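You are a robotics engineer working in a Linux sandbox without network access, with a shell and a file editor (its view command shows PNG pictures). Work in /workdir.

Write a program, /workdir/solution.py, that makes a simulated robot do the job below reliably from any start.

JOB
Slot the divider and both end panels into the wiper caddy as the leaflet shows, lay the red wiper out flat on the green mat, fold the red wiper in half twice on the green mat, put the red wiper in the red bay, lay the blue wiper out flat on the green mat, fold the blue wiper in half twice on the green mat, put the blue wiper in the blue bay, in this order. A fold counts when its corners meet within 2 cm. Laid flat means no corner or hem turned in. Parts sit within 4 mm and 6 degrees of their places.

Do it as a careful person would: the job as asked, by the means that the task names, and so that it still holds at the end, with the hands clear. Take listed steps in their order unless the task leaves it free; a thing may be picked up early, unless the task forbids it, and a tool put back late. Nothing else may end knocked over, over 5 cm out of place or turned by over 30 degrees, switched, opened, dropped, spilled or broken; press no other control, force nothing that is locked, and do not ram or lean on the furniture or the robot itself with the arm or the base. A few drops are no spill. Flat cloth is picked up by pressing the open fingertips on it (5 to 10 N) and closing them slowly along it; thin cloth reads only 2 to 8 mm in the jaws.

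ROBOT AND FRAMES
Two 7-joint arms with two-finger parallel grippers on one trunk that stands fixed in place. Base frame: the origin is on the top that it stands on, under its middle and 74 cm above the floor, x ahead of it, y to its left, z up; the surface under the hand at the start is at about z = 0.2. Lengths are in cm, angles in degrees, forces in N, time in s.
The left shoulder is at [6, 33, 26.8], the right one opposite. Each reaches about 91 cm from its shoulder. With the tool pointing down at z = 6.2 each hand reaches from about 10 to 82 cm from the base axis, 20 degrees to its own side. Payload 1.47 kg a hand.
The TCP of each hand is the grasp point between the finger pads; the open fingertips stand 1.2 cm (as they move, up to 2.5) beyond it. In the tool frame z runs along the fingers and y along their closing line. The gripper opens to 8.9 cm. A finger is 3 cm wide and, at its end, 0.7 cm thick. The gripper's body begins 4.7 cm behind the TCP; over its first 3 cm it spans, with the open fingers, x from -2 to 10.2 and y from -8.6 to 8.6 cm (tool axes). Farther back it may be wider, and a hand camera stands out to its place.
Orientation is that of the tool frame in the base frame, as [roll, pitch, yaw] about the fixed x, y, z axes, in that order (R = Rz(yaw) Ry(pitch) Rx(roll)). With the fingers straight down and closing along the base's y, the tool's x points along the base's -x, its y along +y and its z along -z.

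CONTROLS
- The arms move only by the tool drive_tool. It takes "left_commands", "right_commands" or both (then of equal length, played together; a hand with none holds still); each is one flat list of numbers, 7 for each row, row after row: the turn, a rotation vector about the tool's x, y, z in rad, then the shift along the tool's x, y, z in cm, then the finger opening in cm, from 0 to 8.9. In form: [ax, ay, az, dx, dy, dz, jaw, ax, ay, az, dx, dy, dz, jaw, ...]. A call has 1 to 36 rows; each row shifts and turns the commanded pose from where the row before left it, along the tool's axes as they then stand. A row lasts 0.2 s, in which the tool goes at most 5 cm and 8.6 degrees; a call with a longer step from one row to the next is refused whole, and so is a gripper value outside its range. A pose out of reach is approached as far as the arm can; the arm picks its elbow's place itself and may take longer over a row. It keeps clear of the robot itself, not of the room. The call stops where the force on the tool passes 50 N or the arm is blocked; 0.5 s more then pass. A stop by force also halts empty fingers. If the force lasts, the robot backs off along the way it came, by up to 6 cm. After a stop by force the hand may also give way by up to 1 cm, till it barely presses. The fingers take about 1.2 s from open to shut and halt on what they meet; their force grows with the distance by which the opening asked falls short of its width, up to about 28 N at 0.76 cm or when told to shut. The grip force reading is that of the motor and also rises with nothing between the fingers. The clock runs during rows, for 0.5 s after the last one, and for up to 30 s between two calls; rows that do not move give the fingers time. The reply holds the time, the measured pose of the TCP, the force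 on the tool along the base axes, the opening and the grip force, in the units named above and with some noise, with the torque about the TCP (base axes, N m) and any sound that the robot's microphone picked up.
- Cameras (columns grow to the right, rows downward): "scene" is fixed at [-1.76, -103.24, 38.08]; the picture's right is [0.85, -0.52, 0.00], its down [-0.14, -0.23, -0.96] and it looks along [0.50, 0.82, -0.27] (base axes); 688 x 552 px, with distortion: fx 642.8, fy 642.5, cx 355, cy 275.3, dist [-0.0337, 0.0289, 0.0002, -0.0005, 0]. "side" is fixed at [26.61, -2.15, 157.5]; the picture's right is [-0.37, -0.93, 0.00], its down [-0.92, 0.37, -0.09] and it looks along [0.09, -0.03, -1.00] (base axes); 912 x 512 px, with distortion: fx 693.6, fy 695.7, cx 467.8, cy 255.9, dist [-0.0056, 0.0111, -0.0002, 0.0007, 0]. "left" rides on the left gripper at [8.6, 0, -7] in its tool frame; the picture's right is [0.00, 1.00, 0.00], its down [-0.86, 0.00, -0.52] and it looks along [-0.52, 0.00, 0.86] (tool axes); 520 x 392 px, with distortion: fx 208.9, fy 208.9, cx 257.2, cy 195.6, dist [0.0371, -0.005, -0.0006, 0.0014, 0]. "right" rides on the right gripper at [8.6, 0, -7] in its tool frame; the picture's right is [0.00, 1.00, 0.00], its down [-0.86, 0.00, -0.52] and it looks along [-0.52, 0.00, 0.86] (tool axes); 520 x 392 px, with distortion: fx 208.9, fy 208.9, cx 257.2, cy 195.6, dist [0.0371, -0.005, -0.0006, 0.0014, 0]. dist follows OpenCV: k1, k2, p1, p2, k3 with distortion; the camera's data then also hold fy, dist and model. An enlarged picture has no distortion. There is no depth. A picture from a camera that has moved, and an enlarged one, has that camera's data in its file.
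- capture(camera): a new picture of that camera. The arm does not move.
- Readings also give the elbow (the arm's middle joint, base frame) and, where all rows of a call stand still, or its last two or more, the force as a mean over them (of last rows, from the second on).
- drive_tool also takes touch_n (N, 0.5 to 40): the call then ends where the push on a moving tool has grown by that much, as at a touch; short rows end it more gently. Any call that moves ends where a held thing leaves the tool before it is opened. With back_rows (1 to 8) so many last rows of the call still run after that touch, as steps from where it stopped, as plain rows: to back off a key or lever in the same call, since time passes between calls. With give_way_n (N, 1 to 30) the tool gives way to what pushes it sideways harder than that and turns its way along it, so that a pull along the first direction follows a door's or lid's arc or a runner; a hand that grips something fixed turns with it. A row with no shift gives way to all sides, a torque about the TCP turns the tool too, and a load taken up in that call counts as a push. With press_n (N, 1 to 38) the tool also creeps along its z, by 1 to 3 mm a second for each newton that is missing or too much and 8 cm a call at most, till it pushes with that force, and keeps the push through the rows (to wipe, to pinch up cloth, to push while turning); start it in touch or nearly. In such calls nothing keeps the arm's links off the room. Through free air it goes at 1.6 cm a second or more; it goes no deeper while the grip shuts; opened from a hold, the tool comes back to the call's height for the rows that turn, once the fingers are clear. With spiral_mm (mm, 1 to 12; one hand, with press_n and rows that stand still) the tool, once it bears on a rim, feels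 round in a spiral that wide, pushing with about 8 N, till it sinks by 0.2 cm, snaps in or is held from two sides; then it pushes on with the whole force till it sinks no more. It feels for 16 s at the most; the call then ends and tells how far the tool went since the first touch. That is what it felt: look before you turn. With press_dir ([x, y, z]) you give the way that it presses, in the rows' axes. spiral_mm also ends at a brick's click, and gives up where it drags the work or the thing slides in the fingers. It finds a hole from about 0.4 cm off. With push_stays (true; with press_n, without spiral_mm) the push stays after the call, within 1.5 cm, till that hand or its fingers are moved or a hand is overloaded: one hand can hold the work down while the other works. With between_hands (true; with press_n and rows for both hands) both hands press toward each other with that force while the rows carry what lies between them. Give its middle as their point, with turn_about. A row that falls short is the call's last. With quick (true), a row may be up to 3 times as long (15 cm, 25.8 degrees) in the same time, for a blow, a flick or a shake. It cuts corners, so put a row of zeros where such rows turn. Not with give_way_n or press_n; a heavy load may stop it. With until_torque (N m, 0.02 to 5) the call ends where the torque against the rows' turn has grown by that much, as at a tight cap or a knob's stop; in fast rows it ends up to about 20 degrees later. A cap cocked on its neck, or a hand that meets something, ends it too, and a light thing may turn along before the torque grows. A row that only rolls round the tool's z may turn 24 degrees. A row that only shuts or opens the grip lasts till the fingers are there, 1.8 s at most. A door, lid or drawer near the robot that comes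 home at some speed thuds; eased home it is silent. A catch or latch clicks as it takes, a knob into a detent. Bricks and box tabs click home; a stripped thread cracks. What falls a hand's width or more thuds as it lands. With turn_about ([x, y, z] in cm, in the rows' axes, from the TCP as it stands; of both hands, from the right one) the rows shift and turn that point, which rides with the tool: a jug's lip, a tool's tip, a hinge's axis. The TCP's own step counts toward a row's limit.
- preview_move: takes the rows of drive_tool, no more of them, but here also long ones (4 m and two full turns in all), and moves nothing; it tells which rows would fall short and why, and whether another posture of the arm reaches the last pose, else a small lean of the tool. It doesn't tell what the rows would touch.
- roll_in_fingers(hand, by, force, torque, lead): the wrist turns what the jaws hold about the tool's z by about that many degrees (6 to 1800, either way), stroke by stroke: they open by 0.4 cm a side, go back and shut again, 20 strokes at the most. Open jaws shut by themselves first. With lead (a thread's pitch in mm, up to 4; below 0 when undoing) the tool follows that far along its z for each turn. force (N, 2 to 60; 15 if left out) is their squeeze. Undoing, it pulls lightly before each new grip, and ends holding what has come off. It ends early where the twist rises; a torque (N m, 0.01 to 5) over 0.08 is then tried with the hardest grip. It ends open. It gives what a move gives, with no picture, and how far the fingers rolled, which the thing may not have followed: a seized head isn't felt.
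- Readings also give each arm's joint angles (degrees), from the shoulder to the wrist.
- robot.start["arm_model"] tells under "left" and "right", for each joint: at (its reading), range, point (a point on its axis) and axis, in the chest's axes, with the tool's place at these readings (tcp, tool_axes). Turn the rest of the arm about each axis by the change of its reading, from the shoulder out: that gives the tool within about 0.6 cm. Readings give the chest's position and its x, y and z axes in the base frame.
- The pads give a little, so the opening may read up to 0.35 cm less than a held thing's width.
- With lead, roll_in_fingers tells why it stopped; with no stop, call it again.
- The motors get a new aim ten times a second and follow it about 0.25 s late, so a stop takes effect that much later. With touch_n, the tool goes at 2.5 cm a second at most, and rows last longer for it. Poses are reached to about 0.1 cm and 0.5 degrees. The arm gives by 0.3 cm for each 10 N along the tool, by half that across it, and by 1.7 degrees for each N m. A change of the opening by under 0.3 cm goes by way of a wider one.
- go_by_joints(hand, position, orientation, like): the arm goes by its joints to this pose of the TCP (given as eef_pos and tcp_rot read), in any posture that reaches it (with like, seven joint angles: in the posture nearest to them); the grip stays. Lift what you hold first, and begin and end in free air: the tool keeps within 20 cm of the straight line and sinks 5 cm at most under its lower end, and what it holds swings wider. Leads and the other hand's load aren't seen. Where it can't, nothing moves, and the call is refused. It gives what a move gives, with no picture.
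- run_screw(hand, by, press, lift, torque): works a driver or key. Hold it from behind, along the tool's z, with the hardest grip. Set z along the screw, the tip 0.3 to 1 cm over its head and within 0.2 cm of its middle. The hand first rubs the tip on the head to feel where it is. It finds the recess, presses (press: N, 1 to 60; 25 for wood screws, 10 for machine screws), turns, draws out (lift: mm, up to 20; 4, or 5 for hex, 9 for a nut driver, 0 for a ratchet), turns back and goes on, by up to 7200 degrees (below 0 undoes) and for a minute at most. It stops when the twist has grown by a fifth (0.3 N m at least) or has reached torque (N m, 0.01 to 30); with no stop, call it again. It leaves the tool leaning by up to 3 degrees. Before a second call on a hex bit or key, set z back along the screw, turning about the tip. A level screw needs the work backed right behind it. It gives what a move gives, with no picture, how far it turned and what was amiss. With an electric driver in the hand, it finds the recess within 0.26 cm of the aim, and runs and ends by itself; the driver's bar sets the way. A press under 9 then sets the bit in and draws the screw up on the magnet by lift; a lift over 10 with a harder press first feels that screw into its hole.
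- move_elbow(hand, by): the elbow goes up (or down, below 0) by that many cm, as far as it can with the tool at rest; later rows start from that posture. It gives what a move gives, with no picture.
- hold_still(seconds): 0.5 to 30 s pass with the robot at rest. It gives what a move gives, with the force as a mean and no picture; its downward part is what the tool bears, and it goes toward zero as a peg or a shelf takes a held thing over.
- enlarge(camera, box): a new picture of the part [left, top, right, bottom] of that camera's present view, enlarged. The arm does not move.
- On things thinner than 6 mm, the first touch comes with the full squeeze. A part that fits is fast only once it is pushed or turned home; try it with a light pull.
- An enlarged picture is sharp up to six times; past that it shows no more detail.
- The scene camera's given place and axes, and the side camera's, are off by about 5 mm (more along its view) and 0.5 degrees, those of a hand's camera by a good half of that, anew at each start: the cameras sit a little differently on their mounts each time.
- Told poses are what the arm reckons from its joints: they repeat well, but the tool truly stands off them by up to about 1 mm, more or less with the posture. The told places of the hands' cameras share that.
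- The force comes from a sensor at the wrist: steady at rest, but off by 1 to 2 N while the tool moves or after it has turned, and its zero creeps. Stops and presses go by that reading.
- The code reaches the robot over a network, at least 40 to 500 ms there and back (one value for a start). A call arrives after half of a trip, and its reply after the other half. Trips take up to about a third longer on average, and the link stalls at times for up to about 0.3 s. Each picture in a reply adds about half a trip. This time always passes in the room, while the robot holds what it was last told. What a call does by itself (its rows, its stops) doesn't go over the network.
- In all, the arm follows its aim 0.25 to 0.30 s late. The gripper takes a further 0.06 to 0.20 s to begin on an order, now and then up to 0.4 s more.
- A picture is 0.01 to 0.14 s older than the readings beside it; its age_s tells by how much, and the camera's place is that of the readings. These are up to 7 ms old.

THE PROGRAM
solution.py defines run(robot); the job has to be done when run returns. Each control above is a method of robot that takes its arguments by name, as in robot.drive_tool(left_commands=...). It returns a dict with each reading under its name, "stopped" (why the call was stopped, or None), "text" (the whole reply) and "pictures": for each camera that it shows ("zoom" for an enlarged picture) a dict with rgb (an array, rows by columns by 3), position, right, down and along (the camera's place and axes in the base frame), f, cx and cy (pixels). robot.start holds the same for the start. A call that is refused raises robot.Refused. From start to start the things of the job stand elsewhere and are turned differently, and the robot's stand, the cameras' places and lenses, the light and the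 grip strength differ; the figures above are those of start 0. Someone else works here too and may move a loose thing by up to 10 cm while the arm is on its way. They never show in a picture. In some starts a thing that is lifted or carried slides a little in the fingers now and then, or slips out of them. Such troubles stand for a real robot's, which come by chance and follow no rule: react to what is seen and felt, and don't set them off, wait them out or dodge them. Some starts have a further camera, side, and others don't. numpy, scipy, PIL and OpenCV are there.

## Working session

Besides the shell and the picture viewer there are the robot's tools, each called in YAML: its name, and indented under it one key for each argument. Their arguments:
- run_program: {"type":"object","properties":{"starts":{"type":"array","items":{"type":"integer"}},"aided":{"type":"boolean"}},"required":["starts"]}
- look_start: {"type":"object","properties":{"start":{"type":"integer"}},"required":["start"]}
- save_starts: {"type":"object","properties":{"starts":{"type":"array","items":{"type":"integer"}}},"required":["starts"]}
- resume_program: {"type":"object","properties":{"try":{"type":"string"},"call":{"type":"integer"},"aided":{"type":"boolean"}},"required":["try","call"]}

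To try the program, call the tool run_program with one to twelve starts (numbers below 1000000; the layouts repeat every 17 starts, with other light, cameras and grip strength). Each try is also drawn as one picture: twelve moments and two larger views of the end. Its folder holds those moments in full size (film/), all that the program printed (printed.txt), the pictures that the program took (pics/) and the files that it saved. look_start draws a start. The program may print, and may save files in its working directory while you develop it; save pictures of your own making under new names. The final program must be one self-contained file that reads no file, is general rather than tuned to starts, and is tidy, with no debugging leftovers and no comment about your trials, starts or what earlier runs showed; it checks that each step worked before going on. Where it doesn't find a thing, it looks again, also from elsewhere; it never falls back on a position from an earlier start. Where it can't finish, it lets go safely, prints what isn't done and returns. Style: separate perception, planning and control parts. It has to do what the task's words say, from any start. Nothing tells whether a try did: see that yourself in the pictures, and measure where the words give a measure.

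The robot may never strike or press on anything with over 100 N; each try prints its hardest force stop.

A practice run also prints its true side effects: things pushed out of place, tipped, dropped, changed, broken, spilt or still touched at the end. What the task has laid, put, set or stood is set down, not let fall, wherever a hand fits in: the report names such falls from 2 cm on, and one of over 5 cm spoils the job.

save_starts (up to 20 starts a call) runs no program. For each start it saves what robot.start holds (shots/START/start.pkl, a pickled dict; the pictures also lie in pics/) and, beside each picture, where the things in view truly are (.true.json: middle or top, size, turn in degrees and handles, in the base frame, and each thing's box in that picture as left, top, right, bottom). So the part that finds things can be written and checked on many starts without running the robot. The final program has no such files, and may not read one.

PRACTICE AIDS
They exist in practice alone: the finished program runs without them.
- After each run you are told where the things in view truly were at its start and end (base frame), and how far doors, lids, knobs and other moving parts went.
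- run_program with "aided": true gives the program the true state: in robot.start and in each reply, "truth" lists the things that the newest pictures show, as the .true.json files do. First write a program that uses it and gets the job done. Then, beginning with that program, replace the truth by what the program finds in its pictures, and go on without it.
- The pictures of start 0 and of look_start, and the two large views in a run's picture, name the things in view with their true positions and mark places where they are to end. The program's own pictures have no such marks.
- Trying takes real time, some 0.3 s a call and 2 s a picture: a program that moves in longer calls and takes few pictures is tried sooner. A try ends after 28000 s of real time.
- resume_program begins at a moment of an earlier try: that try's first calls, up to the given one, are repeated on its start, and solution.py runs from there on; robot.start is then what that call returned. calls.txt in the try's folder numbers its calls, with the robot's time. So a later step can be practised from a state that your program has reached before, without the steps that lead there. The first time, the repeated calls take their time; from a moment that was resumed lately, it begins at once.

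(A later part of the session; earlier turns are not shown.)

```bash
cd /workdir; cat src/f_rig.py; cat src/z_dev.py; cat exp/g2.py exp/g3.py
```

```text
# ---------------------------------------------------------------- control: arms and cameras

ZOOM_BOX = [90, 0, 430, 256]
PINCH_PRESS, STROKE_PRESS = 7.0, 4.0


def rows_of(poses):
    rows = []
    for a, b in zip(poses, poses[1:]):
        back = attitude(a).inv()
        rows += [*(back * attitude(b)).as_rotvec(), *back.apply(b[:3] - a[:3]), np.clip(b[6], 0, OPEN)]
    return [float(value) for value in rows]


class Rig:
    """Moves the arms through poses, and takes pictures."""

    def __init__(self, robot):
        self.robot, self.reply, self.at = robot, robot.start, {}
        self.errors = {hand: np.zeros(6) for hand in HANDS}
        self.eyes = [hand for hand in ("right", "left") if is_usable(robot.start["pictures"][hand])]
        for hand in HANDS:
            self.locate(hand, min(OPEN, self.opening(hand)))

    def joints(self, hand):
        return self.reply[hand + "_joint angles"]

    def locate(self, hand, jaw):
        """Take up where a hand is; the last joint tells how its wrist is wound."""
        yaw = azimuth(hand, self.reply[hand + "_eef_pos"]) + SIDE[hand] * (180 + self.joints(hand)[6])
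        self.at[hand] = pose((0, 0), 0, yaw, jaw)
        self.at[hand] = self.measured(hand)

    def measured(self, hand):
        rotation = Rotation.from_euler("xyz", self.reply[hand + "_tcp_rot"], degrees=True)
        return pose_from(self.reply[hand + "_eef_pos"], rotation, self.at[hand])

    def opening(self, hand):
        return self.reply[hand + "_opening"]

    def wrench(self, hand):
        """The force (N) and the torque (N cm) on a tool."""
        return np.array([self.reply[hand + "_force"], 100 * np.asarray(self.reply[hand + "_moment"])])

    def holds(self, hand):
        return self.at[hand][6] == 0 and self.opening(hand) > 0.08

    def steps(self, paths, speed, turn, rows=0):
        """The paths, cut into steps that the hands take together."""
        poses = {hand: [self.at[hand]] for hand in paths}
        for goals in zip(*(np.atleast_2d(path) for path in paths.values())):
            gaps = [goal - poses[hand][-1] for hand, goal in zip(paths, goals)]
            count = max(max(norm(gap[:3]) / speed, (abs(gap[3]) + norm(gap[4:6])) / turn, abs(gap[6]) / OPEN) for gap in gaps)
            count = max(rows, int(np.ceil(count - 1e-3)))
            for hand, gap, goal in zip(paths, gaps, goals):
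                poses[hand] += [goal - gap * k / count for k in reversed(range(count))]
        return {hand: path if len(path) > 1 else path * 2 for hand, path in poses.items()}

    def apart(self, paths):
        """How near the arms come to each other on the paths; starting out from nearer than usual is allowed for."""
        poses = self.steps(paths, speed=4.0, turn=15.0)
        gaps = [clearance({**self.at, **dict(zip(poses, step))}) for step in zip(*poses.values())]
        return min(gaps) + max(0.0, ARMS_APART + 0.3 - gaps[0])

    def can(self, paths):
        """Whether the arms reach all of the paths without meeting each other."""
        if self.apart(paths) < ARMS_APART:
            return False
        poses = self.steps(paths, speed=40.0, turn=70.0)
        try:
            reply = self.robot.preview_move(**{hand + "_commands": rows_of(poses[hand][:37]) for hand in paths})
        except self.robot.Refused:
            return False
        return "fall short" not in reply["text"]

    def move(self, paths, **options):
        """Follow the paths; tells whether a wanted touch ended the move. Only what is being carried must stay in the fingers."""
        goals = {hand: np.atleast_2d(path)[-1] for hand, path in paths.items()}
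        try:
            return self.follow(paths, **options)
        except Slipped:
            if "press_n" not in options and any(goal[6] == 0 for goal in goals.values()):
                raise
            return self.follow(goals, **options)

    def follow(self, paths, speed=4.5, turn=8.0, rows=0, **options):
        if self.apart(paths) < ARMS_APART / 2:
            raise Trouble("the arms would come too close to each other")
        poses = self.steps(paths, speed, turn, rows)
        for first in range(0, len(next(iter(poses.values()))) - 1, 36):
            part = {hand: poses[hand][first:first + 37] for hand in paths}
            try:
                self.reply = self.robot.drive_tool(**{hand + "_commands": rows_of(part[hand]) for hand in part}, **options)
            except self.robot.Refused as refusal:
                raise Trouble(f"a move was refused: {refusal}") from refusal
            stopped, missed = self.reply["stopped"], False
            for hand in part:
                self.at[hand] = part[hand][-1].copy()
                there = self.measured(hand)
                off = norm(there[:3] - self.at[hand][:3]) > 1.2 or norm(there[3:6] - self.at[hand][3:6]) > 6
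                missed |= off and "press_n" not in options
                if stopped or off or "press_n" in options:
                    self.at[hand] = there
            if stopped and "left the tool" in stopped:
                raise Slipped(stopped)
            if stopped and "touch_n" in options:
                return True
            if stopped or missed:
                raise Trouble(stopped or "a pose was out of reach")
        return False

    def shift(self, hands, xy=(0.0, 0.0), dz=0.0, z=None, jaw=None, **options):
        return self.move({hand: moved(self.at[hand], xy, dz, z, jaw) for hand in hands}, **options)

    def routes(self, goals, height=TRAVEL_HEIGHT):
        """Paths to the goals: straight, or by way of each arm's own side where that keeps the arms apart."""
        options = [{hand: route(hand, self.at[hand], goal, height, aside) for hand, goal in goals.items()}
                   for aside in (0.0, 14.0)]
        return max(options, key=lambda paths: round(min(self.apart(paths), ARMS_APART + 2), 1))

    def straighten(self, goals):
        """Bring empty arms that have drifted, or have far to turn, into their natural posture, wound for their goals."""
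        hands = [hand for hand, goal in goals.items()
                 if abs(self.joints(hand)[2]) > 30 or abs(winding(hand, goal) - winding(hand, self.at[hand])) > 70]
        if not hands or any(self.at[hand][6] == 0 for hand in HANDS):
            return
        high = perches(self.at)
        self.move({hand: [moved(self.at[hand], z=max(self.at[hand][2], TRAVEL_HEIGHT)), high[hand]]
                   for hand in (HANDS if self.at["left"][1] - self.at["right"][1] < 36 else hands)})
        for hand in hands:
            p = wound_like(hand, high[hand], goals[hand])
            with contextlib.suppress(self.robot.Refused):
                self.reply = self.robot.go_by_joints(hand=hand, position=p[:3].tolist(), like=list(map(float, natural_posture(hand, p))),
                                                     orientation=attitude(p).as_euler("xyz", degrees=True).tolist())
                self.locate(hand, p[6])
                if not self.reply["stopped"] and norm(self.at[hand] - p) < 2.0:
                    self.at[hand] = p

    def travel(self, goals, height=TRAVEL_HEIGHT):
        self.straighten(goals)
        self.move(self.routes(goals, height))

    def make_room(self, hand, places):
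        """Take the other hand out of the way if it is near any of the places."""
        other = OTHER[hand]
        nearest = max(SIDE[other] * place[1] for place in [self.at[hand], *places])
        if SIDE[other] * self.at[other][1] - nearest < 30 and norm(self.at[other][:2] - resting(other)[:2]) > 3:
            self.move(self.routes({other: resting(other, np.clip(winding(other, self.at[other]), -110, 110))}))

    def prepare(self, paths):
        """Get ready to go down to where the paths begin; tells whether the hands get there and along them."""
        if len(paths) == 1:
            self.make_room(*next(iter(paths.items())))
        elif min(clearance(dict(zip(paths, step))) for step in zip(*paths.values())) < ARMS_APART:
            return False
        above = {hand: moved(path[0], dz=6.0) for hand, path in paths.items()}
        self.straighten(above)
        return self.can({hand: way + paths[hand] for hand, way in self.routes(above).items()})

    def view(self, hand, box=ZOOM_BOX):
        if box is None:
            return View(self.robot.capture(camera=hand)["pictures"][hand], hand, self.errors[hand])
        return View(self.robot.enlarge(camera=hand, box=list(box))["pictures"]["zoom"], hand, self.errors[hand])

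    def look(self, table, target, height, yaws=(0, 90, 180, 270), hands=HANDS, box=ZOOM_BOX):
        """A picture of a place from above, by the camera that gets there most easily."""
        options = []
        for hand, yaw in itertools.product([h for h in self.eyes if h in hands] or self.eyes, yaws):
            p = viewpoint(hand, np.asarray(target, float), height, yaw)
            if table.suits(hand, [p]):
                cost = (norm(p[:3] - self.at[hand][:3]) / 20 + abs(p[3] - self.at[hand][3]) / 40
                        + abs(norm(p[4:6]) - LOOK_PITCH) / 2 + max(0, twist(hand, p) - 130) / 10)
                options.append((cost, hand, p))
        for _, hand, p in sorted(options, key=lambda option: option[0]):
            self.make_room(hand, [p])
            self.straighten({hand: p})
            if self.can(self.routes({hand: p})):
                self.move(self.routes({hand: p}))
                self.shift([hand])
                return self.view(hand, box)
        raise Trouble("no camera gets a view of the place")

    # ------------------------------------------------------------ control: panels in the fingers

    def take_panel(self, hand, grip):
        self.travel({hand: moved(grip, dz=7.0)})
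        if self.move({hand: grip}, speed=1.0, touch_n=8.0):
            raise Trouble("the fingers met something at a panel")
        self.shift([hand], jaw=0.0)
        self.shift([hand], rows=2)
        if not self.holds(hand):
            raise Trouble("the fingers missed a panel")

    def release_panel(self, hand):
        self.shift([hand], jaw=2.5, rows=5)
        self.shift([hand], dz=9.0)

    def carry_panel(self, hand, goal, height):
        """Carry the held panel over to a pose and lower it there; tells whether it met something on the way down."""
        self.move({hand: route(hand, self.at[hand], goal, height)[:-1]}, speed=2.5, turn=6.0)
        self.shift([hand], rows=2)
        return self.move({hand: goal}, speed=0.5, touch_n=5.0)

    def slot_panel(self, hand, way):
        """Take the held panel along its way into a slot; tells whether it got all the way down."""
        if self.carry_panel(hand, way[0], way[-1][2] + 1.0 + CARRY_OVER) or self.move({hand: way[1]}, speed=0.3, touch_n=4.0):
            return False
        free, bottom = self.wrench(hand), way[-1]
        self.move({hand: way[2]}, rows=4, touch_n=8.0)
        self.move({hand: way[3:5]}, turn=1.0)
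        for _ in range(5):
            self.move({hand: bottom}, speed=0.4, touch_n=7.0)
            to_go = self.at[hand][2] - bottom[2] - 1.0
            if not 0.4 < to_go < 3.9:
                break
            ease = np.clip(0.02 * (self.wrench(hand) - free)[0, :2], -0.15, 0.15)
            self.shift([hand], ease, dz=0.1)
            bottom = moved(self.at[hand], z=bottom[2])
        return to_go < 0.8

    def stand_panel(self, hand, place):
        """Stand the held panel on the table again."""
        self.carry_panel(hand, moved(place, dz=3.0, jaw=0.0), place[2] + CARRY_OVER)
        self.move({hand: moved(place, dz=-1.0, jaw=0.0)}, speed=0.4, touch_n=8.0)
        self.release_panel(hand)

    def right_panel(self, hand, path):
        """Feel for the raised edge of a toppled panel's foot, and press it down along its path; tells whether it was there."""
        self.travel({hand: moved(path[0], dz=7.0)})
        self.move({hand: moved(path[0], dz=1.5)}, speed=1.5, touch_n=6.0)
        felt = self.move({hand: moved(path[0], dz=-1.0)}, speed=0.25, touch_n=3.0) and self.at[hand][2] < path[0][2] + 1.0
        if felt:
            self.shift([hand], rows=3, press_n=STROKE_PRESS)
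            self.move({hand: [moved(p, dz=self.at[hand][2] - path[0][2]) for p in path[1:]]}, rows=4, press_n=STROKE_PRESS)
        back = attitude(path[0]).apply([0, 0, -9.0])
        self.shift([hand], back[:2], dz=back[2], speed=1.5)
        return felt

    # ------------------------------------------------------------ control: cloth in the fingers

    def press(self, grips, force):
        """Lower the fingertips onto the cloth and press. Feeling for the touch also sets the force readings to zero."""
        self.move({hand: moved(p, dz=2.0) for hand, p in grips.items()}, speed=2.0)
        self.move(grips, speed=0.5, touch_n=force)
        self.shift(grips, rows=3, press_n=force)

    def touch_down(self, grips, force=PINCH_PRESS):
        self.travel({hand: moved(p, dz=6.0) for hand, p in grips.items()})
        self.press(grips, force)

    def shut(self, hands):
        """Shut the fingers along the cloth and lift a little; gives the hands that hold nothing."""
        with contextlib.suppress(Trouble):
            self.shift(hands, dz=-0.01, jaw=0.0, rows=9, press_n=PINCH_PRESS)
        return self.empty_handed(hands)

    def empty_handed(self, hands):
        with contextlib.suppress(Trouble):
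            self.shift(hands, jaw=0.0, rows=2)
        with contextlib.suppress(Trouble):
            self.shift(hands, dz=1.2, jaw=0.0, rows=3)
        return [hand for hand in hands if not self.holds(hand)]

    def pinch(self, grips, outward):
        """Pinch up the cloth; a hand that comes up empty tries again a little farther in."""
        for deeper, wider in ((0.0, 0.0), (0.5, -0.6), (1.6, 1.4)):
            self.touch_down({hand: moved(p, -deeper * outward[hand], jaw=p[6] + wider) for hand, p in grips.items()})
            grips = {hand: grips[hand] for hand in self.shut(grips)}
            if not grips:
                return
            self.shift(grips, dz=2.0, jaw=3.0)
        raise Trouble("the pinch missed the cloth")

    def peel(self, paths, grips):
        """One hand pushes the upper hem in and rocks back onto the hem that this bares; then the other one sets down too."""
        (hand, (start, pushed, rocked, _)), (other, waiting) = paths.items()
        self.travel({hand: moved(start, dz=6.0), other: waiting[0]})
        self.press({hand: start}, STROKE_PRESS)
        rise = self.at[hand][2] - start[2]
        self.move({hand: moved(pushed, dz=rise)}, rows=4, press_n=STROKE_PRESS)
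        self.move({hand: moved(rocked, dz=rise)}, turn=3.0, press_n=STROKE_PRESS)
        self.move({other: waiting[-1]}, speed=2.0)
        self.move({other: grips[other]}, speed=0.5, touch_n=PINCH_PRESS)
        self.shift(HANDS, rows=3, press_n=PINCH_PRESS)

    def lay_over(self, paths, ahead):
        """Lift the pinched wiper till it hangs, lay it over and let it go."""
        self.move({hand: path[1:5] for hand, path in paths.items()}, speed=1.5, turn=5.0)
        self.shift(HANDS, rows=3)
        self.move({hand: path[5:] for hand, path in paths.items()}, speed=1.2)
        self.shift(HANDS, ahead, jaw=3.0, rows=5)
        self.shift(HANDS, dz=7.0)

    def sweep_up(self, paths):
        """Pinch with the inner fingers at rest, so that the outer ones push all layers of an edge up against them."""
        self.touch_down({hand: path[0] for hand, path in paths.items()})
        for stage in zip(*(path[1:] for path in paths.values())):
            self.move({hand: moved(p, z=self.at[hand][2]) for hand, p in zip(paths, stage)}, rows=11, press_n=PINCH_PRESS)
        if self.empty_handed(paths):
            raise Trouble("the pinch missed the cloth")

    def tauten(self, most, force=2.5):
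        """Draw the hands apart till the cloth between them pulls; gives how far each one went."""
        gap = self.at["left"][:2] - self.at["right"][:2]
        self.move({hand: moved(self.at[hand], SIDE[hand] * most * unit(gap)) for hand in HANDS}, speed=0.3, touch_n=force)
        if not all(self.holds(hand) for hand in HANDS):
            raise Trouble("the wiper slipped from a hand")
        return (norm(self.at["left"][:2] - self.at["right"][:2]) - norm(gap)) / 2 - 0.1

    def release_cloth(self, hands):
        self.shift(hands, jaw=3.0, rows=4)
        self.shift(hands, dz=6.0)

    def stroke(self, paths, rows=3):
        """Slide the fingertips along the cloth; a stroke that is cut short is left at that."""
        self.touch_down({hand: start for hand, (start, _) in paths.items()}, force=STROKE_PRESS)
        with contextlib.suppress(Trouble):
            self.move({hand: self.at[hand] + end - start for hand, (start, end) in paths.items()}, speed=0.5, rows=rows, press_n=STROKE_PRESS)
        self.shift(paths, dz=6.0)


# ---- development harness
import builtins, pickle, time, traceback
np.set_printoptions(precision=2, suppress=True, linewidth=200)
_log = open('log.txt', 'w'); DATA = []; STATE = {}; CALLS = []
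def log(*a): builtins.print('%6.1f' % STATE['job'].rig.reply['t'] if 'job' in STATE else '', *a, file=_log, flush=True)
def r1(v): return np.round(np.asarray(v, float), 1).tolist()
def r2(v): return np.round(np.asarray(v, float), 2).tolist()
def true(name):
    T = STATE.get('truth') or []
    return [t for t in (T['things'] if isinstance(T, dict) else T) if t['name'] == name]
def tc(colour):
    t = true(colour + ' wiper')
    return np.array(t[0]['own_corners']) if t else None
def tcs(colour):
    t = true(colour + ' wiper')
    if not t: return 'unseen'
    C = np.array(t[0]['own_corners']); D = norm(C[:, None] - C)
    return f"TRUE {r1(C)} open {t[0]['lies_open']} top {t[0]['top_z']} sides {r1([D[i, (i + 1) % 4] for i in range(4)])} max {D.max():.1f}"
class Spy:
    def __init__(s, robot): s.r = robot; s.start = robot.start; s.Refused = robot.Refused; s.n = 0
    def __getattr__(s, k):
        def f(**kw):
            try: r = getattr(s.r, k)(**kw)
            except s.Refused as e: log('      REFUSED', k, str(e)[:150]); raise
            if k in ('capture', 'enlarge'):
                STATE['truth'] = r.get('truth'); p = next(iter(r['pictures'].values())); s.n += 1
                rig = STATE['job'].rig
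                DATA.append(dict(n=s.n, hand=kw['camera'], tag=STATE.get('tag'), t=rig.reply['t'], at={h: rig.at[h].copy() for h in HANDS}, err=rig.errors.get(kw['camera']), truth=r.get('truth'),
                                 pic={**p, 'rgb': cv2.imencode('.jpg', p['rgb'][..., ::-1], [1, 95, cv2.IMWRITE_JPEG_SAMPLING_FACTOR, cv2.IMWRITE_JPEG_SAMPLING_FACTOR_444])[1]}))
            elif k == 'preview_move':
                if 'fall short' in r['text']: log('      preview:', r['text'][:120].replace('\n', ' '))
            else:
                if k == 'go_by_joints': log('      joints', kw['hand'][0], r1(r[kw['hand'] + '_joint angles']), f"{r['t'] - STATE['job'].rig.reply['t']:.1f}s")
                if k == 'drive_tool': CALLS.append((STATE.get('tag'), {a: b for a, b in kw.items() if 'commands' not in a}, {a: b for a, b in r.items() if a not in ('pictures', 'truth', 'text')}))
                x = [l for l in r['text'].split('\n') if not l.startswith(('t:', 'left_', 'right_', 'chest', 'left joints', 'right joints', 'truth', 'head pan', 'stops so far')) and 'changed by as much' not in l]
                if x: log('      !', ' | '.join(x)[:220])
            return r
        return f
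def traced(cls, name, after=None):
    f = getattr(cls, name)
    def g(self, *a, **k):
        old = STATE.get('tag'); STATE['tag'] = name if cls is Job else old
        if cls is Job and not after: log('>', name, *[x for x in a if isinstance(x, (str, int, float))])
        try: r = f(self, *a, **k)
        except Trouble as e: log('  TROUBLE in', name, e); raise
        finally: STATE['tag'] = old
        if after: log(' ', name, after(self, a, r))
        return r
    setattr(cls, name, g)
def gaps(colour):
    C = tc(colour)
    if C is None: return 'GAPS ?'
    D = norm(C[:, None] - C); return f"GAPS {r1(sorted(D[np.triu_indices(4, 1)]))}"
def _see(self, a, o):
    s = read_sheet(o); past = STATE.get('past')
    DATA[-1].update(outline=o.points, colour=a[0], trail=past and past.trail, stage=STATE.get('stage'), end=STATE.get('end'))
    return (f"#{DATA[-1]['n']} {DATA[-1]['hand'][0]} cover {s.cover:.3f} fault {s.fault:.1f} dent {r1(s.dents)} ruck {r2(s.rucks)} curl {r1(s.curls)} mat {self.table.on_mat(o):.2f}\n         {tcs(a[0])}")
def _ins(self, a, p):
    T = true('caddy ' + p.kind)
    if not T: return f'{p.score:.2f}'
    k = min(T, key=lambda t: norm(np.array(t['centre'][:2]) - p.frame.origin))
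    return f"#{DATA[-1]['n']} {a[0]} {p.score:.2f} err {r2(Frame(np.array(k['centre'][:2]), k['yaw']).into(p.frame.origin))} {wrap(p.frame.angle - k['yaw'], 180):.1f} yaw {a[2]:.0f}"
traced(Job, 'survey', lambda s, a, r: f"{r2(s.table.caddy.origin)} {s.table.caddy.angle:.2f} {({h: r2(e) for h, e in s.rig.errors.items()})}")
traced(Job, 'look_over_mat', lambda s, a, r: f"{r1(s.table.mat.frame.origin)} {s.table.mat.frame.angle:.1f} room {s.table.spot()[1]:.1f} spot {r1(s.table.spot()[0].origin)} {[(p.kind, r2(p.score), r1(p.frame.origin)) for p in s.loose]}")
traced(Job, 'see_wiper', _see); traced(Job, 'inspect', _ins)
traced(Job, 'plan_transfer', lambda s, a, r: r and f"{r[0]} {r[1]} pick {r1(r[2][:4])} place {r1(r[3][-1][:4])}")
_mp = measure_panel
def measure_panel(view, panel):
    r = STATE['mp'] = _mp(view, panel); return r
def _seated(s, a, r):
    g = seated(s.table, *a); m = r; r = sits_at(m, g); T = true('caddy ' + a[0]); C = true('wiper caddy')
    k = min(T, key=lambda t: norm(np.array(t['centre'][:2]) - g.frame.origin)) if T else None
    return f"#{DATA[-1]['n']} {r} score {m.score:.2f} off {r2(m.frame.origin - g.frame.origin)} {m.frame.angle - g.frame.angle:.1f} caddy {r2(s.table.caddy.origin)} {s.table.caddy.angle:.1f} TRUE {C and (C[0]['centre'], C[0]['yaw'])} {k and (k['centre'], k['yaw'], k['tilt'])}"
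traced(Job, 'see_slot', _seated)
traced(Rig, 'slot_panel', lambda s, a, r: f"{r} {r2(s.at[a[0]][2] - a[1][-1][2] - 1)}")
def _off(p):
    C = tc(STATE['colour']); return r1(norm(C[:, :2] - p).min()) if C is not None else '?'
traced(Job, 'stroke', lambda s, a, r: f"{r} {[(r1(p), r1(d)) for p, d in a[0]]}")
traced(Job, 'bay_content', lambda s, a, r: f"RESULT bay #{DATA[-1]['n']} {r and r1(cv2.minAreaRect(np.float32(r.points))[1])} {r and r1(np.abs(s.table.bay(a[0]).into(r.points)).max(0))} {gaps(a[0])} {tcs(a[0])}")
traced(Job, 'find_caddy_again', lambda s, a, r: f"{r2(s.table.caddy.origin)} {s.table.caddy.angle:.1f}")
def before(cls, name, fn):
    f = getattr(cls, name)
    def g(self, *a, **k): fn(self, *a); return f(self, *a, **k)
    setattr(cls, name, g)
before(Job, 'lay_from_pair', lambda s, c, P, hem, past: log(f"  pair {'H' if hem else 'D'} at {r1([p.place for p in P])} off {[_off(p.place) for p in P]} w {[p.width for p in P]} lays {past.hem_lays}"))
before(Job, 'slide', lambda s, c, sheet, past: STATE.update(past=past))
before(Job, 'flatten', lambda s, c, *a: STATE.update(past=None, colour=c, stage=0, end=None))
before(Job, 'fold', lambda s, *a: STATE.update(stage=min(2, STATE['stage'] + 1)))
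before(Job, 'stow', lambda s, *a: STATE.update(stage=3))
before(Job, 'hang', lambda s, hold, frame, most, *a: log('   hang turn', round(hold.turn(frame)), r1(a)))
_rf = read_folded
def read_folded(outline, creaseward):
    k = _rf(outline, creaseward); C = tc(STATE['colour']); st = STATE['stage']; DATA[-1].update(creaseward=creaseward)
    log(f"  folded{st} #{DATA[-1]['n']} misfit {k.misfit(WIPER / min(st, 2)):.1f} depths {r1(k.depths)} widths {r1(k.widths)} ang {k.frame.angle:.1f} true {C is not None and r1(np.c_[k.frame.into(C[:, :2]), C[:, 2]])} {gaps(STATE['colour'])}")
    return k
_lo = Rig.lay_over
def lay_over(s, paths, ahead):
    hs = list(paths); log('  layover', STATE['stage'], 'ahead', r1(ahead), {h: (r1(p[0][:2]), round(winding(h, p[0])), r2(s.opening(h))) for h, p in paths.items()})
    if STATE['stage'] == 2:
        s.move({h: p[1] for h, p in paths.items()}, speed=1.5); s.shift(HANDS); old = STATE.get('tag'); STATE['tag'] = 'lifted'; s.view(hs[0], [150, 140, 370, 306]); STATE['tag'] = old
        C = tc(STATE['colour']); log('   lifted', f"#{DATA[-1]['n']}", [r2(s.opening(h)) for h in hs])
    _lo(s, paths, ahead)
Rig.lay_over = lay_over
before(Job, 'iron', lambda s, sheet, past: (STATE.update(past=past), curled_corners(sheet, past) and log('  IRON', curled_corners(sheet, past))))
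traced(Rig, 'right_panel', lambda s, a, r: f"{r} {a[0]} {r1(a[1][0])} {[(t['centre'], t['yaw'], t['tilt']) for t in true('caddy end panel') + true('caddy divider')]}")
for _n in ('insert', 'clear_round', 'move_aside', 'take_out', 'right', 'lay_from_tip', 'flatten', 'fold', 'stand_up', 'stow', 'unstow', 'let_go'): traced(Job, _n)
traced(Rig, 'empty_handed', lambda s, a, r: ' '.join(f"{h[0]} {'MISS' if h in r else 'ok'} {s.opening(h):.2f};" for h in a[0]))
traced(Rig, 'tauten', lambda s, a, r: f"{r:.1f} gap {norm(s.at['left'][:2] - s.at['right'][:2]):.1f}")
def peek(label, at=None, half=14):
    job = STATE['job']; rig = job.rig; v = View(rig.robot.start['pictures']['scene']); old = STATE.get('tag'); STATE['tag'] = label
    at = np.mean([rig.at[h][:3] for h in HANDS], 0) - [0, 0, 3] if at is None else np.array(at, float)
    u, w = v.project(at); r = half * v.focal[0] / norm(at - v.eye); u = np.clip(u, r, 687 - r); w = np.clip(w, .8 * r, 551 - .8 * r)
    rig.robot.enlarge(camera='scene', box=[int(u - r), int(w - .8 * r), int(u + r), int(w + .8 * r)]); STATE['tag'] = old
    log('   peek', label, f"#{DATA[-1]['n']}", tcs(STATE['colour']))
def handpeek(label, h):
    old = STATE.get('tag'); STATE['tag'] = label; STATE['job'].rig.view(h, [150, 140, 370, 306]); STATE['tag'] = old
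    log('   peek', label, f"#{DATA[-1]['n']}", tcs(STATE['colour']))
STARTS = {1257.18: 0, 1232.08: 1, 1211.96: 2, 1226.53: 3, 1345.01: 4, 1314.85: 5, 1108.65: 6, 1046.91: 7, 1377.31: 8, 929.67: 9, 1156.95: 10, 1314.57: 11, 1606.28: 12, 1325.99: 13, 1399.92: 14, 1312.35: 15, 1419.73: 16, 1679.01: 17, 1322.64: 18, 1720.66: 19, 1134.21: 20, 1384.76: 21, 1345.09: 22, 1609.22: 23, 1734.38: 24, 1341.41: 25, 1318.41: 26, 1402.23: 27, 1306.52: 28, 1126.08: 29, 1153.59: 30, 1371.22: 31, 1175.08: 32, 1373.84: 33}
def start_number(job):
    P = job.rig.robot.start['pictures']; return STARTS.get(round(P['scene']['f'] + P['scene']['position'][0] * 7 + P['left']['f'] * 3, 2), 0)
T0 = time.time()
def late(limit): return time.time() - T0 > limit
_init = Job.__init__
def __init(self, robot): STATE['job'] = self; _init(self, robot)
Job.__init__ = __init
_run = run
def run(robot):
    t0 = time.time()
    try: _run(Spy(robot))
    except Exception: log(traceback.format_exc())
    log('end; real', round(time.time() - t0))
    pickle.dump(DATA, open('data.pkl', 'wb')); pickle.dump(CALLS, open('calls.pkl', 'wb'))
LIMIT = 3000
def _late(s, *a):
    if late(LIMIT) and STATE.get('stage') == 0: raise TimeoutError
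before(Job, 'see_wiper', _late)
def _hung(s, paths):
    pass
_su = Rig.sweep_up
def sweep_up(s, paths):
    _su(s, paths); handpeek('swept', next(iter(paths)))
Rig.sweep_up = sweep_up
LIMIT = 3100
def _late(s, *a):
    if late(LIMIT) and STATE.get('stage') == 0: raise TimeoutError
before(Job, 'see_wiper', _late)
def _late2(s, *a):
    if late(1900): raise TimeoutError
before(Job, 'look_over_mat', _late2)
_su = Rig.sweep_up
def sweep_up(s, paths):
    _su(s, paths); handpeek('swept', next(iter(paths)))
Rig.sweep_up = sweep_up
SWEEPS = [((-0.9, 2.8, 6.5), (2.8, 2.8, 11.0)), ((-0.9, 3.2, 4.0), (3.2, 3.2, 8.0)), ((-1.2, 4.0, 2.5), (4.0, 4.0, 5.0))]
ORDER = [6, 8, 10, 0, 1, 2, 3, 4, 7, 12, 14, 15]
def _pick(s, *a):
    global STOW_SWEEP
    n = start_number(s); STATE['stows'] = STATE.get('stows', -1) + 1
    k = ((ORDER.index(n) if n in ORDER else 0) + STATE['stows']) % 3; STOW_SWEEP = SWEEPS[k]; log('  SWEEP variant', k)
before(Job, 'stow', _pick)
_mv = Rig.move
def move(s, paths, **k):
    if k.get('speed') == 1.0 and k.get('turn') == 5.0 and STATE.get('stage') == 3:
        (h, way), = paths.items()
        for a, b in ((0, 5), (5, 9), (9, 13)):
            _mv(s, {h: way[a:b]}, **k); v = STATE.get('tag'); STATE['tag'] = 'tow'; s.view(h, None); STATE['tag'] = v; log('  tow', gaps(STATE['colour']))
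        return False
    return _mv(s, paths, **k)
Rig.move = move
```

```bash
cd /workdir; ls runs | cut -c1-3 | uniq -c | tail -14; for d in runs/04[0-6]*; do if grep -q "folded2" $d/log.txt 2>/dev/null; then echo "== $d"; grep -E "folded[12] |lifted #|layover 2|RESULT|SWEEP" $d/log.txt | sed -E 's/true \[\[.*\]\] GAPS/GAPS/; s/TRUE.*//' | cut -c1-210; fi; done
```

```text
      1 033
      1 034
      1 035
      1 036
      1 037
      1 038
      1 039
      1 040
     12 041
      1 042
      1 043
      1 044
      1 045
     12 046
== runs/041_start0
 483.6   folded1 #32 misfit 0.4 depths [13.8, 13.8, 13.8] widths [27.8, 27.6] ang -92.6 GAPS [0.8, 1.6, 26.9, 27.0, 27.6, 27.6]
 537.3   folded2 #34 misfit 13.1 depths [12.4, 13.4, 13.9] widths [26.9, 24.8] ang -95.2 GAPS [1.4, 1.8, 24.6, 25.8, 26.0, 27.1]
 564.0   layover 2 ahead [-1.0, 0.1] {'left': ([36.5, 1.6], 131, 0.41), 'right': ([35.5, -9.7], 133, 0.19)}
 565.8    lifted #35 [0.41, 0.19]
 586.2   folded2 #37 misfit 2.5 depths [14.8, 14.5, 13.9] widths [14.6, 13.6] ang 176.4 GAPS [0.2, 1.9, 2.0, 2.1, 2.7, 2.8]
== runs/041_start1
 732.4   folded1 #46 misfit 4.2 depths [15.0, 13.7, 13.8] widths [24.4, 27.8] ang -152.8 GAPS [1.8, 3.0, 25.9, 26.5, 27.3, 27.7]
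 954.1   folded1 #64 misfit 0.6 depths [13.8, 13.8, 13.6] widths [28.0, 27.9] ang 31.1 GAPS [0.4, 1.4, 26.4, 26.8, 27.3, 27.6]
1000.8   folded2 #66 misfit 12.3 depths [13.7, 13.5, 13.6] widths [26.0, 24.9] ang 30.9 GAPS [0.9, 1.0, 24.2, 24.6, 25.1, 25.5]
1035.8   layover 2 ahead [0.5, -0.9] {'right': ([32.7, 24.2], -146, 0.59), 'left': ([42.6, 30.1], 35, 0.31)}
1038.2    lifted #67 [0.59, 0.31]
1060.0   folded2 #69 misfit 0.9 depths [14.0, 14.0, 13.5] widths [14.3, 13.5] ang -57.1 GAPS [0.9, 1.2, 1.4, 2.2, 2.5, 3.1]
1109.9   bay_content RESULT bay #74 [14.5, 14.2] [7.5, 7.5] GAPS [1.4, 1.6, 2.0, 4.0, 4.4, 5.7] 
== runs/041_start12
 488.7   folded1 #30 misfit 0.8 depths [13.1, 13.9, 13.7] widths [28.3, 27.9] ang -91.8 GAPS [0.7, 1.7, 26.4, 27.0, 27.6, 28.2]
 545.7   folded2 #32 misfit 13.2 depths [12.0, 13.6, 12.7] widths [27.0, 25.4] ang -91.5 GAPS [0.6, 3.4, 24.6, 24.6, 27.4, 27.5]
 599.1   folded2 #34 misfit 10.5 depths [11.4, 13.2, 8.8] widths [24.3, 22.9] ang -89.3 GAPS [0.9, 5.0, 20.5, 21.1, 25.0, 25.6]
 938.5   folded1 #51 misfit 0.5 depths [13.4, 13.7, 13.8] widths [27.6, 27.4] ang -87.5 GAPS [0.5, 1.6, 26.2, 26.3, 27.1, 27.2]
1001.2   folded2 #53 misfit 9.7 depths [10.1, 13.2, 13.1] widths [23.5, 23.6] ang -90.4 GAPS [0.7, 2.6, 23.8, 24.3, 26.0, 26.6]
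== runs/041_start3
 533.0   folded1 #33 misfit 0.9 depths [14.0, 13.8, 13.9] widths [27.8, 27.8] ang -91.2 GAPS [0.3, 0.5, 27.1, 27.2, 27.6, 27.7]
 585.4   folded2 #35 misfit 13.1 depths [13.0, 13.5, 13.7] widths [26.9, 25.0] ang -93.5 GAPS [0.9, 1.1, 25.3, 26.1, 26.4, 27.2]
 631.1   folded2 #37 misfit 11.3 depths [14.0, 13.5, 13.7] widths [25.1, 18.5] ang -93.4 GAPS [1.0, 1.7, 22.5, 23.4, 24.0, 25.0]
 869.4   folded1 #51 misfit 0.6 depths [13.9, 13.8, 13.5] widths [28.0, 27.8] ang 91.1 GAPS [0.6, 1.3, 27.1, 27.2, 27.7, 27.8]
 921.0   folded2 #53 misfit 13.5 depths [13.8, 13.6, 13.6] widths [27.2, 25.8] ang 90.0 GAPS [1.5, 1.6, 24.6, 26.0, 26.0, 27.4]
 961.3   folded2 #55 misfit 11.1 depths [13.9, 13.9, 13.8] widths [24.8, 25.4] ang 89.7 GAPS [0.6, 1.5, 22.9, 23.5, 23.9, 24.5]
1097.2   folded1 #63 misfit 0.8 depths [13.9, 13.9, 13.9] widths [27.9, 28.0] ang 91.1 GAPS [0.2, 0.6, 27.0, 27.1, 27.4, 27.5]
1136.2   layover 2 ahead [-1.0, -0.0] {'right': ([37.0, -3.5], 132, 0.43), 'left': ([36.8, 8.7], 129, 0.2)}
1138.0    lifted #64 [0.43, 0.2]
1161.3   folded2 #66 misfit 1.6 depths [14.2, 14.1, 14.3] widths [14.3, 14.1] ang -176.9 GAPS [1.0, 1.3, 1.3, 1.4, 1.5, 1.5]
1206.8   bay_content RESULT bay #71 [20.8, 16.6] [9.4, 14.0] GAPS [1.2, 4.1, 13.8, 14.1, 14.9, 15.4] 
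== runs/041_start4
 567.4   folded1 #33 misfit 0.8 depths [13.9, 13.7, 13.8] widths [27.5, 26.9] ang 92.3 GAPS [0.3, 0.8, 26.4, 26.5, 27.1, 27.2]
 620.6   folded2 #35 misfit 13.2 depths [13.7, 13.4, 13.7] widths [26.9, 25.4] ang 92.7 GAPS [1.4, 2.6, 23.2, 24.4, 25.8, 26.9]
 648.0   layover 2 ahead [-1.0, -0.0] {'right': ([32.5, -2.9], 136, 0.38), 'left': ([32.0, 8.6], 136, 0.48)}
 650.3    lifted #36 [0.38, 0.26]
 671.1   folded2 #38 misfit 4.9 depths [10.3, 15.0, 11.3] widths [13.8, 12.7] ang -162.2 GAPS [0.3, 1.1, 2.5, 2.6, 3.0, 3.1]
1016.2   folded1 #59 misfit 1.1 depths [13.7, 13.8, 14.1] widths [27.7, 27.6] ang -92.4 GAPS [0.4, 1.8, 26.3, 26.4, 27.3, 27.5]
1247.3   folded1 #69 misfit 3.2 depths [12.2, 14.0, 15.1] widths [25.5, 27.8] ang -93.7 GAPS [1.6, 3.7, 26.3, 26.8, 27.8, 28.2]
== runs/041_start5
 972.2   folded1 #52 misfit 0.7 depths [13.8, 13.4, 13.9] widths [28.0, 27.6] ang -90.7 GAPS [0.6, 1.9, 26.2, 26.8, 27.0, 27.6]
1026.3   folded2 #54 misfit 12.4 depths [13.8, 13.5, 12.4] widths [26.2, 25.5] ang -87.9 GAPS [1.1, 1.7, 25.8, 26.3, 26.8, 27.3]
1074.5   folded2 #56 misfit 11.7 depths [13.8, 13.3, 13.9] widths [25.5, 24.8] ang -89.9 GAPS [1.2, 1.2, 24.2, 24.2, 25.3, 25.3]
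1107.6   layover 2 ahead [-1.0, -0.0] {'left': ([36.5, 3.6], 134, 0.33), 'right': ([36.6, -7.3], 130, 0.2)}
1109.8    lifted #57 [0.29, 0.2]
1136.7   folded2 #59 misfit 1.6 depths [13.7, 14.3, 13.4] widths [14.2, 13.4] ang -177.8 GAPS [1.1, 1.5, 1.7, 5.3, 6.0, 6.3]
1196.2   bay_content RESULT bay #64 [15.1, 16.0] [9.0, 9.4] GAPS [1.7, 2.3, 2.9, 3.3, 4.0, 5.0] 
== runs/041_start7
1019.0   folded1 #45 misfit 0.6 depths [13.7, 13.6, 13.9] widths [27.9, 27.4] ang 92.1 GAPS [1.2, 1.9, 25.6, 26.4, 26.8, 27.5]
1217.4   folded1 #53 misfit 0.8 depths [13.8, 14.0, 13.9] widths [27.7, 27.4] ang 92.2 GAPS [0.8, 1.1, 26.9, 27.3, 27.4, 27.8]
1266.8   folded2 #55 misfit 3.9 depths [12.2, 13.8, 12.6] widths [17.6, 24.2] ang 89.0 GAPS [0.9, 0.9, 26.3, 26.4, 26.7, 26.8]
== runs/041_start9
 587.7   folded1 #33 misfit 0.6 depths [13.8, 13.8, 13.8] widths [27.9, 27.8] ang 0.1 GAPS [0.5, 0.9, 27.1, 27.3, 27.3, 27.5]
 643.6   folded2 #35 misfit 13.5 depths [13.6, 13.4, 13.6] widths [27.3, 25.3] ang 0.2 GAPS [1.4, 1.5, 24.6, 25.9, 26.0, 27.3]
 816.5   folded1 #45 misfit 0.6 depths [13.8, 13.8, 13.7] widths [27.9, 27.6] ang -7.7 GAPS [0.2, 0.8, 27.4, 27.5, 27.6, 27.6]
 874.1   folded2 #47 misfit 13.6 depths [13.7, 13.3, 13.0] widths [27.4, 25.0] ang -6.2 GAPS [1.2, 1.6, 24.9, 26.0, 26.4, 27.5]
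 927.9   folded2 #49 misfit 12.0 depths [13.7, 13.4, 13.7] widths [25.7, 24.9] ang -7.6 GAPS [0.6, 1.3, 24.0, 24.5, 25.2, 25.6]
 960.0   layover 2 ahead [0.1, 1.0] {'left': ([29.6, -10.8], -126, 0.35), 'right': ([40.5, -12.2], 39, 0.24)}
 962.2    lifted #50 [0.35, 0.24]
 985.6   folded2 #52 misfit 1.9 depths [13.0, 14.5, 14.3] widths [14.0, 12.5] ang 74.4 GAPS [1.8, 2.0, 2.1, 2.2, 3.0, 3.6]
1042.3   bay_content RESULT bay #57 [15.9, 15.8] [8.7, 9.2] GAPS [2.2, 3.4, 12.5, 13.4, 13.5, 14.9] 
== runs/044_start13
 450.6   folded1 #2 misfit 0.8 depths [13.8, 13.9, 13.9] widths [27.9, 28.0] ang -89.8 GAPS [0.7, 0.9, 27.2, 27.4, 27.5, 27.7]
 495.1   layover 2 ahead [-1.0, -0.0] {'left': ([37.5, 3.4], 133, 0.43), 'right': ([37.5, -8.4], 128, 0.76)}
 497.1    lifted #4 [0.43, 0.72]
 517.6   folded2 #6 misfit 1.4 depths [14.3, 14.1, 14.1] widths [14.8, 13.7] ang -175.9 GAPS [1.0, 1.0, 1.0, 1.1, 1.2, 1.6]
 535.0 SWEEP ((-0.9, 2.8, 6.5), (2.8, 2.8, 11.0)) 0.96
 552.4   folded2 #11 misfit 2.4 depths [14.1, 14.8, 14.1] widths [13.8, 13.7] ang -176.6 GAPS [1.0, 2.6, 3.0, 3.0, 3.9, 4.6]
 564.6 SWEEP ((-0.9, 2.0, 8.0), (2.0, 2.0, 14.0)) 0.84
 581.4   folded2 #16 misfit 12.6 depths [10.8, 13.9, 6.4] widths [9.7, 10.3] ang -173.8 GAPS [1.4, 2.3, 3.4, 5.9, 6.5, 6.9]
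== runs/046_start1
 703.2   folded1 #41 misfit 0.8 depths [13.8, 13.6, 13.7] widths [28.3, 28.0] ang -148.8 GAPS [0.2, 0.6, 27.5, 27.6, 27.6, 27.7]
 740.1   layover 2 ahead [-0.5, 0.9] {'left': ([38.6, 27.6], 41, 0.28), 'right': ([28.8, 21.6], -144, 0.19)}
 742.3    lifted #42 [0.28, 0.19]
 770.2   folded2 #44 misfit 6.6 depths [9.5, 14.3, 12.1] widths [13.8, 13.8] ang 126.7 GAPS [0.5, 1.1, 1.8, 2.1, 2.6, 2.7]
== runs/046_start15
 748.3   folded1 #46 misfit 0.5 depths [13.8, 13.7, 13.8] widths [27.8, 27.2] ang -90.7 GAPS [0.7, 1.4, 26.7, 27.2, 27.3, 27.8]
 792.3   layover 2 ahead [-1.0, 0.0] {'left': ([37.6, 4.3], 132, 0.37), 'right': ([37.4, -7.4], 130, 0.22)}
 794.4    lifted #47 [0.37, 0.22]
 822.6   folded2 #49 misfit 0.8 depths [13.9, 13.9, 13.1] widths [14.5, 13.8] ang 181.2 GAPS [0.7, 0.8, 1.3, 2.0, 2.0, 2.4]
 822.6   SWEEP variant 2
 881.9   bay_content RESULT bay #57 [15.0, 14.2] [7.9, 8.5] GAPS [0.4, 1.3, 1.3, 1.9, 2.3, 2.6] 
1216.2   folded1 #75 misfit 0.3 depths [13.7, 13.5, 13.7] widths [27.7, 27.4] ang -92.1 GAPS [0.8, 1.7, 25.7, 26.2, 27.0, 27.4]
1259.1   layover 2 ahead [1.0, -0.0] {'left': ([37.5, 4.2], 130, 0.3), 'right': ([37.1, -7.2], 132, 0.22)}
1261.5    lifted #76 [0.3, 0.18]
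1282.7   folded2 #78 misfit 8.4 depths [8.6, 14.4, 12.9] widths [13.7, 13.0] ang -20.3 GAPS [0.9, 1.3, 1.4, 1.4, 1.6, 1.6]
== runs/046_start2
 469.8   folded1 #30 misfit 0.8 depths [13.7, 13.5, 13.9] widths [28.3, 27.3] ang 88.2 GAPS [0.8, 0.8, 26.7, 27.3, 27.5, 28.1]
 511.6   layover 2 ahead [-1.0, 0.0] {'right': ([36.1, 12.3], 148, 0.36), 'left': ([36.4, 23.7], 105, 0.21)}
 513.6    lifted #31 [0.36, 0.21]
 535.6   folded2 #33 misfit 0.8 depths [12.7, 13.8, 14.0] widths [14.6, 13.9] ang 176.5 GAPS [0.6, 0.6, 0.7, 0.9, 1.1, 1.3]
 535.6   SWEEP variant 2
 593.2   bay_content RESULT bay #41 [15.1, 15.2] [7.6, 8.7] GAPS [0.3, 1.2, 1.4, 1.5, 1.8, 1.9] 
== runs/046_start3
 578.0   folded1 #40 misfit 0.7 depths [13.9, 13.8, 13.6] widths [28.0, 27.6] ang 91.8 GAPS [0.5, 1.6, 26.1, 26.6, 27.2, 27.7]
 618.5   layover 2 ahead [-1.0, -0.0] {'right': ([37.0, -3.1], 132, 0.39), 'left': ([36.6, 8.6], 130, 0.23)}
 620.4    lifted #41 [0.35, 0.23]
 645.4   folded2 #43 misfit 1.2 depths [13.9, 14.0, 14.1] widths [14.4, 13.9] ang -177.3 GAPS [0.2, 0.7, 0.8, 0.9, 1.0, 1.2]
 645.4   SWEEP variant 0
 690.4   bay_content RESULT bay #51 [14.2, 15.1] [7.4, 8.7] GAPS [0.7, 0.7, 0.9, 0.9, 1.0, 1.1] 
1109.2   folded1 #77 misfit 0.6 depths [13.9, 13.8, 13.9] widths [27.8, 27.7] ang -91.0 GAPS [0.5, 1.2, 26.8, 27.2, 27.5, 27.9]
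1152.2   layover 2 ahead [1.0, -0.0] {'left': ([37.0, 3.6], 133, 0.35), 'right': ([36.8, -8.1], 130, 0.2)}
1154.1    lifted #78 [0.35, 0.2]
1174.9   folded2 #80 misfit 0.9 depths [13.1, 13.7, 14.0] widths [14.1, 13.6] ang -1.0 GAPS [0.4, 0.6, 1.3, 1.3, 1.4, 1.5]
1174.9   SWEEP variant 1
1225.2   bay_content RESULT bay #88 [15.4, 14.7] [7.8, 7.9] GAPS [0.6, 1.3, 1.5, 1.9, 2.5, 2.6] 
== runs/046_start4
 468.8   folded1 #30 misfit 0.8 depths [13.9, 13.7, 13.9] widths [28.2, 27.6] ang -92.4 GAPS [0.5, 0.5, 27.2, 27.6, 27.7, 28.1]
 512.7   layover 2 ahead [-1.0, 0.0] {'left': ([32.2, 4.1], 135, 0.35), 'right': ([31.7, -7.5], 137, 0.19)}
 514.5    lifted #31 [0.35, 0.19]
 544.1   folded2 #33 misfit 1.2 depths [14.1, 13.8, 13.8] widths [14.0, 13.8] ang 176.6 GAPS [0.3, 0.5, 0.8, 1.0, 1.1, 1.1]
 544.1   SWEEP variant 1
 600.5   bay_content RESULT bay #41 [15.4, 14.4] [7.6, 8.4] GAPS [0.4, 0.9, 1.1, 1.5, 1.5, 1.8] 
1077.2   folded1 #68 misfit 0.3 depths [13.7, 13.3, 13.6] widths [27.5, 27.3] ang -92.3 GAPS [0.8, 1.0, 26.5, 26.9, 27.3, 27.7]
1119.7   layover 2 ahead [1.0, -0.0] {'left': ([32.0, 4.1], 136, 0.35), 'right': ([31.6, -7.0], 138, 0.26)}
1121.6    lifted #69 [0.35, 0.19]
1146.0   folded2 #71 misfit 0.9 depths [13.3, 13.7, 14.0] widths [13.9, 13.8] ang -4.3 GAPS [0.3, 1.3, 1.4, 1.9, 2.5, 2.5]
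1146.0   SWEEP variant 2
1201.7   bay_content RESULT bay #79 [14.3, 15.0] [7.4, 7.5] GAPS [1.1, 2.4, 3.1, 3.4, 3.8, 4.0] 
== runs/046_start7
 949.6   folded1 #57 misfit 0.7 depths [13.9, 13.9, 13.7] widths [27.9, 27.8] ang 94.8 GAPS [0.2, 0.5, 27.1, 27.2, 27.5, 27.6]
1417.9   folded1 #76 misfit 0.7 depths [13.8, 13.8, 13.9] widths [28.0, 28.0] ang 170.9 GAPS [0.1, 0.7, 27.4, 27.5, 27.7, 27.8]
1451.4   layover 2 ahead [-0.2, -1.0] {'right': ([35.3, -12.1], 45, 0.4), 'left': ([23.7, -10.3], -121, 0.2)}
1453.4    lifted #77 [0.4, 0.2]
1478.5   folded2 #79 misfit 1.7 depths [14.0, 14.3, 14.4] widths [13.9, 13.5] ang -99.5 GAPS [0.3, 0.6, 0.7, 0.7, 1.0, 1.2]
1478.5   SWEEP variant 2
1529.3   bay_content RESULT bay #87 [14.2, 15.7] [8.0, 8.7] GAPS [0.5, 0.8, 1.2, 1.4, 1.6, 1.7] 
== runs/046_start8
 543.0   folded1 #37 misfit 0.7 depths [13.0, 13.6, 13.8] widths [28.2, 27.9] ang -92.2 GAPS [1.1, 1.7, 26.4, 27.2, 27.7, 28.5]
 584.0   layover 2 ahead [-1.0, 0.0] {'left': ([37.2, 3.3], 131, 0.24), 'right': ([36.7, -8.2], 131, 0.2)}
 585.9    lifted #38 [0.24, 0.2]
 608.7   folded2 #40 misfit 1.2 depths [13.3, 14.1, 14.0] widths [14.0, 13.8] ang 175.8 GAPS [0.8, 1.2, 1.4, 1.4, 2.6, 2.6]
 608.7   SWEEP variant 1
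 660.5   bay_content RESULT bay #48 [15.3, 15.3] [7.6, 8.2] GAPS [1.1, 1.3, 1.4, 2.7, 2.8, 3.9] 
```

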